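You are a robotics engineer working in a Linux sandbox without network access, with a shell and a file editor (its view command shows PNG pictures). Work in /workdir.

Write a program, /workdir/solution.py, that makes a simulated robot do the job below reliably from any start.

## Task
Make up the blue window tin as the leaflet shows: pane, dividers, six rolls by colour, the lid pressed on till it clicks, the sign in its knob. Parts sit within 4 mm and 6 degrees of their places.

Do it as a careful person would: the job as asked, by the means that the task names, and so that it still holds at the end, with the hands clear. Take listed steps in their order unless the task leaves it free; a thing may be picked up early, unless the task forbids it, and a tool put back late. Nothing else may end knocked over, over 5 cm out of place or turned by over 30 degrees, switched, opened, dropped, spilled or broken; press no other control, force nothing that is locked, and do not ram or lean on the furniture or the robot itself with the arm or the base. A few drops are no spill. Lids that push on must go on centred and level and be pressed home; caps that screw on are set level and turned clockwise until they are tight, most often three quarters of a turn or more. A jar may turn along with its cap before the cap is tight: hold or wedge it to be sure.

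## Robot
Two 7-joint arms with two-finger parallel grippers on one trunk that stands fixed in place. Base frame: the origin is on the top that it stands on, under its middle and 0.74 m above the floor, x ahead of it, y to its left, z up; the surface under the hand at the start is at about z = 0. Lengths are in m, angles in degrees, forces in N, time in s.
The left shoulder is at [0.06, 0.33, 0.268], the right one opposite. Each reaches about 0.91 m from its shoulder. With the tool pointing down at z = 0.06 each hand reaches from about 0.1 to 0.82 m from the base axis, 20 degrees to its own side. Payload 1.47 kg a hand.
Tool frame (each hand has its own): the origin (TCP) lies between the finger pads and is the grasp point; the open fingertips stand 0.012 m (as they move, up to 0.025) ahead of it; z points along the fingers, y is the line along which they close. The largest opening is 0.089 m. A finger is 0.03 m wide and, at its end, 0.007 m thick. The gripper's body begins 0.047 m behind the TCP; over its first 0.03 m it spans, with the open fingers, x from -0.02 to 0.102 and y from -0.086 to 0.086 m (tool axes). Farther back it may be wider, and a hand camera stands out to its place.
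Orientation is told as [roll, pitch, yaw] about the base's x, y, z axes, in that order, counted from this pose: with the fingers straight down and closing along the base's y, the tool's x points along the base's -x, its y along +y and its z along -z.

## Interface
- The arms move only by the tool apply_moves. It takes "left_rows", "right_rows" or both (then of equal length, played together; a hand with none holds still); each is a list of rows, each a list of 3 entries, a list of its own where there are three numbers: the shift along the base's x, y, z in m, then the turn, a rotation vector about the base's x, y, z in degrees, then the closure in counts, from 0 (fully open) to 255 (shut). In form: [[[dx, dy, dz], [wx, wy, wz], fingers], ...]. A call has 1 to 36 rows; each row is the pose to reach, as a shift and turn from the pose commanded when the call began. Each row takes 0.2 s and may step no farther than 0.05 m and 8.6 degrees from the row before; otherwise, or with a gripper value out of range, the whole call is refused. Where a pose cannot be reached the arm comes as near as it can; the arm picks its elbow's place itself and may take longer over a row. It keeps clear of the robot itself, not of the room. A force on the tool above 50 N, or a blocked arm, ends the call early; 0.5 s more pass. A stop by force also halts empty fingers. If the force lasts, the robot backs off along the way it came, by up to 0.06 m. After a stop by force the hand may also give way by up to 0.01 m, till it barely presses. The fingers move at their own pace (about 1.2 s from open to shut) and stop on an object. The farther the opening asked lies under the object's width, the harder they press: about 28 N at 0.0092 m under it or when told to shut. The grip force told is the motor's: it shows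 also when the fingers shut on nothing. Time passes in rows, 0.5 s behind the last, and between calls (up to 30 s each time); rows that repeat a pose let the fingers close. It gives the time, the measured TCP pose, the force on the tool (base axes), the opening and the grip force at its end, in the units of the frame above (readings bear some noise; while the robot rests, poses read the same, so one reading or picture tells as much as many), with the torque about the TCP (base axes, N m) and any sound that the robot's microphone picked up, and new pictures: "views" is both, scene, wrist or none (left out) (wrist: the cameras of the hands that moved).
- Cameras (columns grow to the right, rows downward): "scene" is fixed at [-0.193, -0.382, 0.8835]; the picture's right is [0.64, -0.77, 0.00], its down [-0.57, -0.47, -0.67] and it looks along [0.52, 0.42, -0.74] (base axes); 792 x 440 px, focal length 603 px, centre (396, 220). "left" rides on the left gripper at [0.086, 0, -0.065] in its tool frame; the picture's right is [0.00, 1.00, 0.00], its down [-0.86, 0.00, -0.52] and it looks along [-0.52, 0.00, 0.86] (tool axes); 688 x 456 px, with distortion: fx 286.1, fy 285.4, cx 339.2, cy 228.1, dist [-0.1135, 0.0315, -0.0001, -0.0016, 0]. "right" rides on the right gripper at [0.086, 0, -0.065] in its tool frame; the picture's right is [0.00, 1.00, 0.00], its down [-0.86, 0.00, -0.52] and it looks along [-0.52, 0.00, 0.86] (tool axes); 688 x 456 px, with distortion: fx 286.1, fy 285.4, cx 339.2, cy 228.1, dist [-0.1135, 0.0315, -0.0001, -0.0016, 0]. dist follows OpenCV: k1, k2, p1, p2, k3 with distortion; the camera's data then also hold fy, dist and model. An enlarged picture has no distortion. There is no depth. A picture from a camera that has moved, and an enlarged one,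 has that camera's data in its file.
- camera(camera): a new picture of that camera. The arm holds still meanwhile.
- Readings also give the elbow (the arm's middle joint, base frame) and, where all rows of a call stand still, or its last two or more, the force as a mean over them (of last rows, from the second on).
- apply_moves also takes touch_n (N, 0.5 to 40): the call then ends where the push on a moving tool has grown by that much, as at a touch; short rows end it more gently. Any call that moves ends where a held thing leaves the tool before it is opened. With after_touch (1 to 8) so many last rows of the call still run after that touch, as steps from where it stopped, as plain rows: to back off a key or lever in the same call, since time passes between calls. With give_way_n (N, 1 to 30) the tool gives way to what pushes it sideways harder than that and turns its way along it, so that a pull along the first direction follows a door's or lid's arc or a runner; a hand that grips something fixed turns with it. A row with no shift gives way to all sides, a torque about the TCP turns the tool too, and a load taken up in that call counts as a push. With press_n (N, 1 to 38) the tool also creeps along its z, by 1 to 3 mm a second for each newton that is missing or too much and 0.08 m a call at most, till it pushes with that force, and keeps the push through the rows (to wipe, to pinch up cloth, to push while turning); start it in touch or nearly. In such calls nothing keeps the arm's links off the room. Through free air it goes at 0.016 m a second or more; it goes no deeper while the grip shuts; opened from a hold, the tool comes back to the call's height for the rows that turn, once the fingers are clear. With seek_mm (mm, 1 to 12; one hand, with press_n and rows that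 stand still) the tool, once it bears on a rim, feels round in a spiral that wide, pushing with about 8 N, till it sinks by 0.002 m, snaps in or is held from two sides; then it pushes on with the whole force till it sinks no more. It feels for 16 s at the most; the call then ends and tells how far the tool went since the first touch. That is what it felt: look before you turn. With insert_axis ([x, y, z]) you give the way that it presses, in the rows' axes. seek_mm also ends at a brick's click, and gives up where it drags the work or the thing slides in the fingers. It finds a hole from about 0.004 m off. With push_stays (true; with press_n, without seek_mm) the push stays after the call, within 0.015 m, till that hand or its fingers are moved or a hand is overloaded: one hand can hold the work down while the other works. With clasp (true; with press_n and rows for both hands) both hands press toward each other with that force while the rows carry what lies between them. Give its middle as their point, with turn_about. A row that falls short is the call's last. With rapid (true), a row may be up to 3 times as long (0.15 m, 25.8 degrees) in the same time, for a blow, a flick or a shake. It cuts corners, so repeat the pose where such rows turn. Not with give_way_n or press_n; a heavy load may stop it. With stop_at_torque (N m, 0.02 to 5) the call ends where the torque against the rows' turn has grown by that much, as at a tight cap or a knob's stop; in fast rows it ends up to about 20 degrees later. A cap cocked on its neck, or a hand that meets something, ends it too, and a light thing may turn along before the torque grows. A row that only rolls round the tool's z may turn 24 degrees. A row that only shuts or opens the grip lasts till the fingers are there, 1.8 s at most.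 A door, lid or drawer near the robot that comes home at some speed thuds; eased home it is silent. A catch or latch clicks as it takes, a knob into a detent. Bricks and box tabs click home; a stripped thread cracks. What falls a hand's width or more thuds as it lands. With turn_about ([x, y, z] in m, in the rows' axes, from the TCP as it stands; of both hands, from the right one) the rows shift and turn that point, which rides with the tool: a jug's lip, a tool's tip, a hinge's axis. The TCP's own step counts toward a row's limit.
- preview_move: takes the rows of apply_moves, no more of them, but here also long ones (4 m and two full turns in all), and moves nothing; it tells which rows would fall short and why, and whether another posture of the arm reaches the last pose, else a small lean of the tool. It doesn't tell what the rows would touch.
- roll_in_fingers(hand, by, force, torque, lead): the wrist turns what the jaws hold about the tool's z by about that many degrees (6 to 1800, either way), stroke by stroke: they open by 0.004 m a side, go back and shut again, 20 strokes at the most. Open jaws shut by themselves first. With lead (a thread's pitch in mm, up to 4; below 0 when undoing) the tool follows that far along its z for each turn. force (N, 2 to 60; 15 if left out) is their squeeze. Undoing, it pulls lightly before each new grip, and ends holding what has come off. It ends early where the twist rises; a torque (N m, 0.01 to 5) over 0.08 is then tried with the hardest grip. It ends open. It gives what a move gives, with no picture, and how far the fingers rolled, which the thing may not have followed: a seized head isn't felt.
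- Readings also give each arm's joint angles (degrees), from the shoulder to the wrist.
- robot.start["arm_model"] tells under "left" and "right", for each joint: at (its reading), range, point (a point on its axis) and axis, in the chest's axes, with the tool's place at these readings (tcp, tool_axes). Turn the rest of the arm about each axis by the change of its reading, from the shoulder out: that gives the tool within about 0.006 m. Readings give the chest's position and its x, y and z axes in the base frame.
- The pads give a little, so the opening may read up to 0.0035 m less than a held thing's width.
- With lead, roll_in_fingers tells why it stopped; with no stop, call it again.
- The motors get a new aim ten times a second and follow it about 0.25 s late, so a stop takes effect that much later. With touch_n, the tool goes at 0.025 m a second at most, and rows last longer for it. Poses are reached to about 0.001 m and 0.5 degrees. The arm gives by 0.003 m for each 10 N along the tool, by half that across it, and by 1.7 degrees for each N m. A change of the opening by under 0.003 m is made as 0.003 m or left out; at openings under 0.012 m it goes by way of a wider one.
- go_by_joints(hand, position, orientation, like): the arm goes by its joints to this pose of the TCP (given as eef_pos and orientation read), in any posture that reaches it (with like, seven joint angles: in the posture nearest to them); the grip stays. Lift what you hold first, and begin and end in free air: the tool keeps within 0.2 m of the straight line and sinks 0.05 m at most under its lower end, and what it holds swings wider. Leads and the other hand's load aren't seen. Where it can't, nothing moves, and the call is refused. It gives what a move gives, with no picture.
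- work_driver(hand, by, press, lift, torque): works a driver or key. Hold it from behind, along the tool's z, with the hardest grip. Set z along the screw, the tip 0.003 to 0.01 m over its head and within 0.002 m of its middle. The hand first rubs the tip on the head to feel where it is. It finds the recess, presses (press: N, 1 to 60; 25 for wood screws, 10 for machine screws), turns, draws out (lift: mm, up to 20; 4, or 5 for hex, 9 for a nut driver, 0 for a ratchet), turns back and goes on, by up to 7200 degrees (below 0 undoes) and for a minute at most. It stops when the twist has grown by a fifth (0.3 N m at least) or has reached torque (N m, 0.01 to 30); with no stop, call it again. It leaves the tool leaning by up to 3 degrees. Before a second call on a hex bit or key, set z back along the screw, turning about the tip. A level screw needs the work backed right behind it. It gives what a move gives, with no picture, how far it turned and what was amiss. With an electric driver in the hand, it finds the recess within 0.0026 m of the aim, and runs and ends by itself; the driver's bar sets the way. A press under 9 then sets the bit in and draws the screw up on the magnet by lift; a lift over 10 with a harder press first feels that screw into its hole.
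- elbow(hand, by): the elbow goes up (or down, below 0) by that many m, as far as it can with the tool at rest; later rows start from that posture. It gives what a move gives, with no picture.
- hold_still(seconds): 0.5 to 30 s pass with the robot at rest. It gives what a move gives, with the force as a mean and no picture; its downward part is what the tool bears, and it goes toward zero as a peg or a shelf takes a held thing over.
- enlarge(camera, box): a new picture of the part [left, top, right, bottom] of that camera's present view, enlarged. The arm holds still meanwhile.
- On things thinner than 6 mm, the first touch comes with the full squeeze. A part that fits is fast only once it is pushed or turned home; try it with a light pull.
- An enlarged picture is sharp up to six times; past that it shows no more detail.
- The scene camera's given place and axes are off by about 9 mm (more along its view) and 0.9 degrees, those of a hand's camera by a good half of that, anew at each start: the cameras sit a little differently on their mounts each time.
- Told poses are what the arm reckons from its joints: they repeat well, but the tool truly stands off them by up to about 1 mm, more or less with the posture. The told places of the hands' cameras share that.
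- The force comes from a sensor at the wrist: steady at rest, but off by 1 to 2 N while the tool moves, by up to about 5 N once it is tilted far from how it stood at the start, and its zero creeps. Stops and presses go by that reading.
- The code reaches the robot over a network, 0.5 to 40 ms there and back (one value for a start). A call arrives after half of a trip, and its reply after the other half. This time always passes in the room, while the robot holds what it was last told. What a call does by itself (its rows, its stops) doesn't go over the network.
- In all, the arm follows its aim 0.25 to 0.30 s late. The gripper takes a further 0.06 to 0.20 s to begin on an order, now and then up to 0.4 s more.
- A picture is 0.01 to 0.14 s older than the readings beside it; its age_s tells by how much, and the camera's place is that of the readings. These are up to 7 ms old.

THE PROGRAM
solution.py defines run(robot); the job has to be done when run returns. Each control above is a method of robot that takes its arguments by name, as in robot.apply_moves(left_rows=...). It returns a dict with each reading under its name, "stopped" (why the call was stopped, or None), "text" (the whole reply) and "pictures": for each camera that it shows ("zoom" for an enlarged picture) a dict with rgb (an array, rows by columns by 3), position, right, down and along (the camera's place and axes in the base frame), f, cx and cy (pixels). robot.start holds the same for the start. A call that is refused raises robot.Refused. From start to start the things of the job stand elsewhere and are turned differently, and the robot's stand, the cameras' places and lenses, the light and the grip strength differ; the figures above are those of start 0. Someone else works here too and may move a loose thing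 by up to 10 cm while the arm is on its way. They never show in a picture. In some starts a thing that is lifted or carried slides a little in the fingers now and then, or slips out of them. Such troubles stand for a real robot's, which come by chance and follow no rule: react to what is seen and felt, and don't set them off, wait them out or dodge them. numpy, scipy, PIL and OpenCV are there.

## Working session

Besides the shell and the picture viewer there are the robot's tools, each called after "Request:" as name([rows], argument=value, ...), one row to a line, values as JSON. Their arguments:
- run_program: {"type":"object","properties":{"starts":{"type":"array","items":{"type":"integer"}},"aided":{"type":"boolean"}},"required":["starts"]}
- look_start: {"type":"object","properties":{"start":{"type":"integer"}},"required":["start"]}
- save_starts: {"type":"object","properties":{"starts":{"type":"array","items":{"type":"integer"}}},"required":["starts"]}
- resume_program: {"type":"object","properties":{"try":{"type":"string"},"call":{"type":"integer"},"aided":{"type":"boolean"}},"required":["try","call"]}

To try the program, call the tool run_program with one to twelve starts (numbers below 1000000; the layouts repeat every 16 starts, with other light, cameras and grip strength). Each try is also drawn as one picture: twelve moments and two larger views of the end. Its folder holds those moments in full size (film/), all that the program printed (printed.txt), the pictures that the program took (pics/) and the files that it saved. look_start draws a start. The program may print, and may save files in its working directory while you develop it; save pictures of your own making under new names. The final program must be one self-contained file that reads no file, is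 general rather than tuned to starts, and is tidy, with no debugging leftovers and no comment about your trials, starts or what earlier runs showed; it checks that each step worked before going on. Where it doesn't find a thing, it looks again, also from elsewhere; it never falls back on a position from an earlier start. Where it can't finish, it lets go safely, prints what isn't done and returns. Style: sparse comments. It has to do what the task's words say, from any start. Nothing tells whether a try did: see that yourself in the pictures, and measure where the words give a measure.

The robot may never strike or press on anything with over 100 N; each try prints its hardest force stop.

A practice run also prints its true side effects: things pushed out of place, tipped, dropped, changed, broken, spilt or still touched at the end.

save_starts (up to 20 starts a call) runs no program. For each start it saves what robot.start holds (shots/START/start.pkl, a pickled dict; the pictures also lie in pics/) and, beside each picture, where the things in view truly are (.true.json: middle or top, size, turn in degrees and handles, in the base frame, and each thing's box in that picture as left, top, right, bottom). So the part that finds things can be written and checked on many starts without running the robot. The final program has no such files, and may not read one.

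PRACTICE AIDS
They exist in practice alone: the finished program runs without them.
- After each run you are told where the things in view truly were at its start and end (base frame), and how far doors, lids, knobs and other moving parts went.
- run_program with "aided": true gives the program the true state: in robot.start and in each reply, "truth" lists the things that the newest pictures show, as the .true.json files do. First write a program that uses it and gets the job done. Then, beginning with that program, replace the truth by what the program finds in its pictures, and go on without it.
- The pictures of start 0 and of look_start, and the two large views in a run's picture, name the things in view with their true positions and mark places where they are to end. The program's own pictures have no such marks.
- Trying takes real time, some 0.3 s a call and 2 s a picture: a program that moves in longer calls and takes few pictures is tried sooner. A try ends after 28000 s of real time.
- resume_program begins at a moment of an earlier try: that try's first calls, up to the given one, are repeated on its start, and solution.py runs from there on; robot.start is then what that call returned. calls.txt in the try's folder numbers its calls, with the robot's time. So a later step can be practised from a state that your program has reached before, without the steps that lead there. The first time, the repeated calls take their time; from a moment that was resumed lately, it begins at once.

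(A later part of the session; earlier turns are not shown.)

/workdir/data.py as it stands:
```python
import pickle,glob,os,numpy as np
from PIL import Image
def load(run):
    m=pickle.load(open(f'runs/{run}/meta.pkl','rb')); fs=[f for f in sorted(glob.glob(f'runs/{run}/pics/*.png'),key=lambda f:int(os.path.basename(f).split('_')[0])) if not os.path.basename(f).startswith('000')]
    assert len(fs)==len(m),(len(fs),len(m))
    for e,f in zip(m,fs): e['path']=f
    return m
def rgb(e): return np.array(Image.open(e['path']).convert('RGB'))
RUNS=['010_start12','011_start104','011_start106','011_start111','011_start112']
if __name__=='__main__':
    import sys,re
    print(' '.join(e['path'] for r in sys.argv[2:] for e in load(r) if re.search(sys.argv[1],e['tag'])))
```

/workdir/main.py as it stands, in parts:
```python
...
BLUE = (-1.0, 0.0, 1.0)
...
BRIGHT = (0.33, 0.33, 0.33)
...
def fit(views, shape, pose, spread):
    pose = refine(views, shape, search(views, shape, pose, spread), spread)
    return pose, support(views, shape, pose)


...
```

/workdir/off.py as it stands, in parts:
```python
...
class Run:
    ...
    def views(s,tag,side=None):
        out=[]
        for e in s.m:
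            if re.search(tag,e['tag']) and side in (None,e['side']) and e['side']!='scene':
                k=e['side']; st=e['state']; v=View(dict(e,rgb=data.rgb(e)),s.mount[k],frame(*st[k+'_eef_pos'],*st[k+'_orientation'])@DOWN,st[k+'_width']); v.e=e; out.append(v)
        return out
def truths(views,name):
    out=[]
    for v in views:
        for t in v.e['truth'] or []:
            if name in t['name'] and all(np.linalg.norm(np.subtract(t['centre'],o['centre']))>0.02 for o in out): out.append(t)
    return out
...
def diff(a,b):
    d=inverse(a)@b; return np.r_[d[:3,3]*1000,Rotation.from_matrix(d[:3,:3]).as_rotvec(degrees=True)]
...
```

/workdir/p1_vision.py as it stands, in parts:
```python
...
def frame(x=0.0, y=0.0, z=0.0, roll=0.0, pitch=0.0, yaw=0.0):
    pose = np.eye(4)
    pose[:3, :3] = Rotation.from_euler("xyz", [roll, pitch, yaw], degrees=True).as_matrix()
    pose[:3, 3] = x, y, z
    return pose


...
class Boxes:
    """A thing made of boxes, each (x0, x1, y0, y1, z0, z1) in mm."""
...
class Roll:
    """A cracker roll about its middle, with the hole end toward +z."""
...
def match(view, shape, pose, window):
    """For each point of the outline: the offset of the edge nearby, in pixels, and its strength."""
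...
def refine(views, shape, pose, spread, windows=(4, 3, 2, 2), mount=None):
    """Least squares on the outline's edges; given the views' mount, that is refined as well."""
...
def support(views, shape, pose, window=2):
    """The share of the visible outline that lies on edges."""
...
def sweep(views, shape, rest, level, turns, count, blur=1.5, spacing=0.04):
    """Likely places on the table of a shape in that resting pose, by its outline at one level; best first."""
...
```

View /workdir/v/a.png

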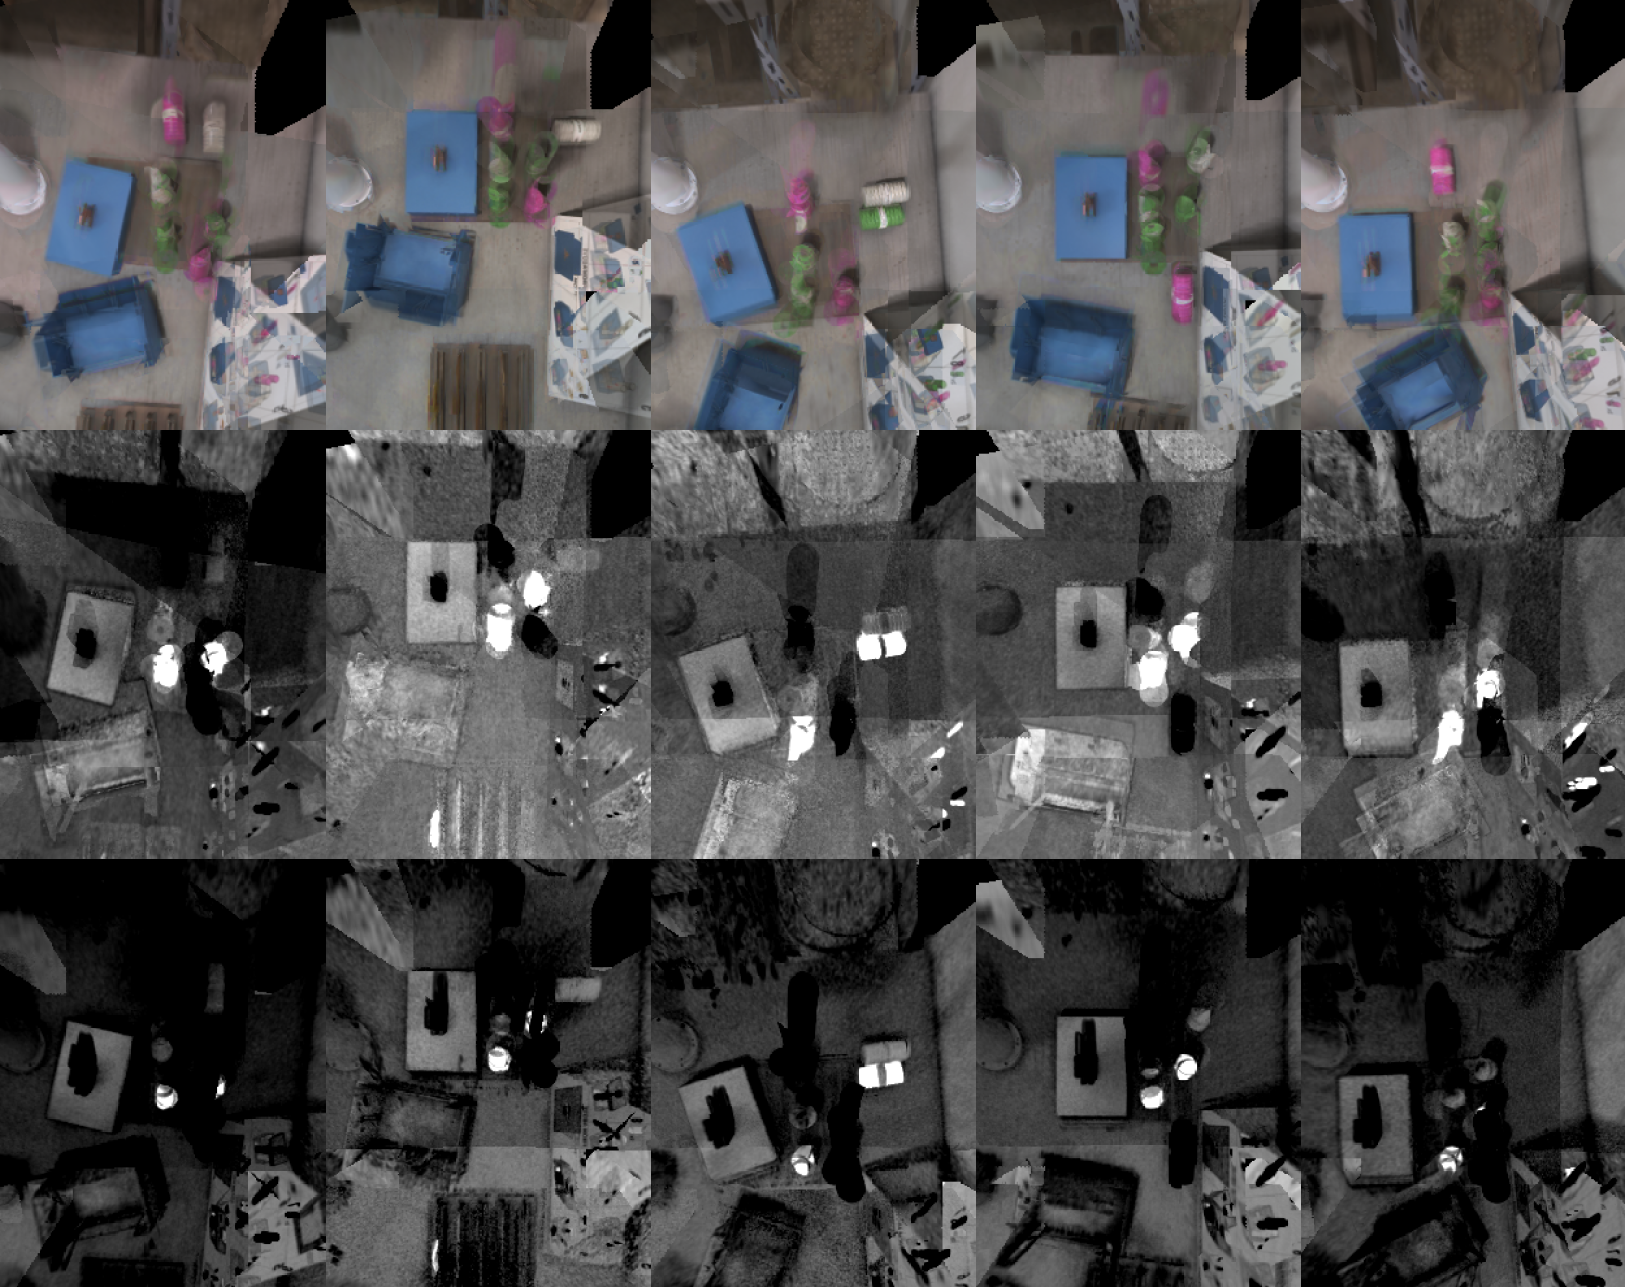

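```bash
cd /workdir && cat > t9.py <<'E'
from off import *
import sys
for n in data.RUNS:
    r=Run(n); print(n); vs=r.views('survey'); t0=time.time()
    t=truths(vs,'leaflet')[0]; T=frame(*t['centre'][:2],0.0056,yaw=t['yaw'])@frame(y=-.0974,roll=54)
    for L in (312,316,320,324):
        shape=Boxes([(-210,210,0,L,0,0)],BRIGHT)
        q=refine(vs,shape,T,[.005,.005,.005,1,0,1],(6,4,3,2,2)); print('   leaf',L,diff(T,q).round(1),round(float(support(vs,shape,q)),2))
    T=truths(vs,'white cracker roll'); T=[t for t in T if t['tilt']>45]
    for t in T:
      for tint in (BRIGHT,(0.2,0.9,-0.3),(0,1.6,-0.8),None):
        shape=Roll(tint); o=[]
        for p,s in sweep(vs,shape,frame(z=.027,pitch=90),.027,range(0,180,10),25,1.5,.035):
            if p[1,3]>-.2 or p[0,3]>.66 or p[1,3]<-.55 or p[0,3]<.15: continue
            q,sup=fit(vs,shape,p,[.003,.008,.015,10,0,0]); d=np.linalg.norm(t['centre']-q[:3,3])*1000
            o.append('%.2f/%.2f%s'%(s,sup,'(%d)'%d if d<40 else ''))
        print('   wL',tint,*o)
    T=truths(vs,'lid')[0]; T=frame(*T['centre'],yaw=T['yaw'])@frame(z=-.0295)
    vs=r.views('over lid|survey','right')
    for dims in ((115,80,32),(115.5,80.5,32),(116,81,32),(115,80,31),(115,80,33)):
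        shape=Boxes([(-dims[0],dims[0],-dims[1],dims[1],0,dims[2])],BLUE,bevel=.9); q=refine(vs,shape,T,[.005,.005,.005,2,2,2],(6,4,3,2,2))
        m=[match(v,shape,q,2) for v in vs]; e=np.concatenate([x[2][x[3]>.4] for x in m]); print('   lid',dims,diff(T,q).round(1),e.mean().round(2),e.std().round(2))
E
python3 t9.py
```

```text
010_start12
   leaf 312 [ 1.6 -0.  -0.5  5.8  0.   0.1] 0.93
   leaf 316 [ 1.6 -0.  -0.5  5.8 -0.   0.1] 0.93
   leaf 320 [ 1.6 -0.  -0.5  5.8 -0.   0.1] 0.94
   leaf 324 [ 1.6 -0.  -0.5  5.8  0.   0.1] 0.94
   wL (0.33, 0.33, 0.33) 0.31/0.75(3) 0.22/0.39(33) 0.21/0.54(22)
   wL (0.2, 0.9, -0.3) 0.29/0.74(3) 0.25/0.25 0.20/0.36(33) 0.20/0.31 0.20/0.30
   wL (0, 1.6, -0.8) 0.29/0.73(3) 0.28/0.28 0.24/0.29 0.23/0.32 0.23/0.29(34) 0.21/0.23
   wL None 0.43/0.35 0.39/0.36(39) 0.35/0.32(24) 0.34/0.19 0.32/0.37 0.30/0.33 0.29/0.33
   lid (115, 80, 32) [-1.4 -1.2  1.8 -3.5  2.  -0.5] -0.19 0.77
   lid (115.5, 80.5, 32) [-1.8 -1.   1.1 -3.9  1.8 -0.6] -0.35 0.75
   lid (116, 81, 32) [-2.1 -0.7  0.5 -4.2  1.7 -0.6] -0.51 0.75
   lid (115, 80, 31) [-1.4 -1.1  2.5 -3.1  2.  -0.5] -0.14 0.77
   lid (115, 80, 33) [-1.5 -1.2  1.  -3.9  1.9 -0.6] -0.23 0.77
011_start104
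   leaf 312 [ 0.6  0.6 -2.7  6.2  0.   0. ] 0.95
   leaf 316 [ 0.6  0.6 -2.8  6.2  0.   0. ] 0.95
   leaf 320 [ 0.6  0.6 -2.8  6.2  0.   0. ] 0.95
   leaf 324 [ 0.6  0.6 -2.7  6.2  0.   0. ] 0.96
   wL (0.33, 0.33, 0.33) 0.37/0.66(6) 0.31/0.27 0.28/0.38(34) 0.28/0.36 0.28/0.25 0.25/0.31(33) 0.23/0.22 0.22/0.31 0.22/0.31 0.21/0.42 0.20/0.29 0.20/0.37 0.20/0.30 0.20/0.26 0.18/0.30
   wL (0.2, 0.9, -0.3) 0.35/0.66(6) 0.31/0.23 0.27/0.36 0.26/0.36 0.25/0.25 0.23/0.31(37) 0.21/0.28 0.21/0.21 0.20/0.26 0.19/0.28 0.19/0.33(31) 0.19/0.33 0.18/0.24 0.18/0.29
   wL (0, 1.6, -0.8) 0.34/0.65(6) 0.31/0.25 0.27/0.37 0.26/0.38 0.26/0.24 0.23/0.30 0.23/0.30(36) 0.23/0.33 0.23/0.29 0.22/0.27 0.21/0.22 0.20/0.27 0.20/0.33 0.19/0.33 0.19/0.26
   wL None 0.37/0.21 0.34/0.42 0.34/0.66(3) 0.31/0.34 0.31/0.33(29) 0.31/0.34 0.31/0.33(36) 0.28/0.25
   lid (115, 80, 32) [ 0.1  0.4 -1.   0.2  0.6 -0.3] 0.01 0.67
   lid (115.5, 80.5, 32) [ 0.1  0.6 -1.6 -0.1  0.4 -0.2] -0.25 0.7
   lid (116, 81, 32) [ 0.   0.6 -2.7 -0.3  0.4 -0.2] -0.43 0.77
   lid (115, 80, 31) [ 0.2  0.4  0.1  0.2  0.6 -0.3] 0.03 0.64
   lid (115, 80, 33) [ 0.2  0.4 -2.   0.1  0.6 -0.3] -0.02 0.68
011_start106
   leaf 312 [ 0.8  0.4 -3.1  6.2 -0.  -0.1] 0.98
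   leaf 316 [ 0.8  0.4 -3.1  6.2 -0.  -0.1] 0.98
   leaf 320 [ 0.8  0.4 -3.1  6.2 -0.  -0.1] 0.98
   leaf 324 [ 0.8  0.3 -3.1  6.2 -0.  -0.1] 0.98
   wL (0.33, 0.33, 0.33) 0.40/0.38(35) 0.33/0.35(29) 0.31/0.53(6) 0.31/0.29 0.26/0.30 0.23/0.44 0.21/0.25 0.21/0.26
   wL (0.2, 0.9, -0.3) 0.45/0.42(36) 0.42/0.37(29) 0.28/0.25 0.27/0.57(3) 0.25/0.24 0.24/0.32 0.21/0.22 0.21/0.30 0.20/0.42
   wL (0, 1.6, -0.8) 0.48/0.34(29) 0.46/0.40(35) 0.30/0.28 0.29/0.54 0.27/0.26 0.27/0.24 0.26/0.52(6) 0.22/0.25 0.21/0.27 0.21/0.41 0.20/0.28
   wL None 0.47/0.70 0.46/0.41(30) 0.37/0.49(37) 0.33/0.33 0.30/0.38(36) 0.29/0.57 0.29/0.40(30)
   lid (115, 80, 32) [ 1.  -0.  -0.3 -0.4 -0.2  0.1] -0.08 0.5
   lid (115.5, 80.5, 32) [ 0.9  0.3 -0.7 -0.7 -0.5  0.2] -0.25 0.64
   lid (116, 81, 32) [ 0.6  0.8 -1.  -0.9 -0.7  0.3] -0.41 0.74
   lid (115, 80, 31) [ 1.  -0.1  0.6 -0.1 -0.2  0.1] -0.02 0.49
   lid (115, 80, 33) [ 1.1  0.  -1.1 -0.6 -0.3  0.1] -0.13 0.53
011_start111
   leaf 312 [ 0.7 -0.6 -0.7  6.   0.   0.1] 0.94
   leaf 316 [ 0.8 -0.6 -0.7  6.   0.   0.1] 0.94
   leaf 320 [ 0.7 -0.6 -0.7  6.   0.   0.1] 0.94
   leaf 324 [ 0.8 -0.6 -0.6  6.   0.   0.1] 0.94
   lid (115, 80, 32) [-0.6 -0.6 -0.3  0.3 -0.2  0.2] -0.1 0.53
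   lid (115.5, 80.5, 32) [-0.4 -0.7 -1.3  0.2 -0.1  0.2] -0.26 0.55
   lid (116, 81, 32) [-0.1 -0.8 -2.2  0.1 -0.1  0.2] -0.43 0.67
   lid (115, 80, 31) [-0.6 -0.6  0.7  0.2 -0.2  0.3] -0.07 0.51
   lid (115, 80, 33) [-0.6 -0.6 -1.3  0.2 -0.2  0.2] -0.12 0.56
011_start112
   leaf 312 [ 1.4  1.6 -0.9  6.  -0.  -0.1] 0.83
   leaf 316 [ 1.4  1.7 -0.9  6.  -0.  -0.1] 0.83
   leaf 320 [ 1.4  1.7 -0.9  6.  -0.  -0.1] 0.83
   leaf 324 [ 1.4  1.7 -0.9  6.  -0.  -0.1] 0.84
   lid (115, 80, 32) [-2.9  0.4  0.5 -2.1  0.1  0.1] -0.29 0.78
   lid (115.5, 80.5, 32) [-2.7  0.8  0.  -2.6  0.1  0.1] -0.42 0.85
   lid (116, 81, 32) [-0.7  1.  -0.3 -3.4  0.3  0.1] -0.31 1.08
   lid (115, 80, 31) [-2.9  0.4  1.2 -1.7  0.1  0.2] -0.25 0.8
   lid (115, 80, 33) [-3.   0.5 -0.2 -2.5  0.1  0.1] -0.35 0.8
```

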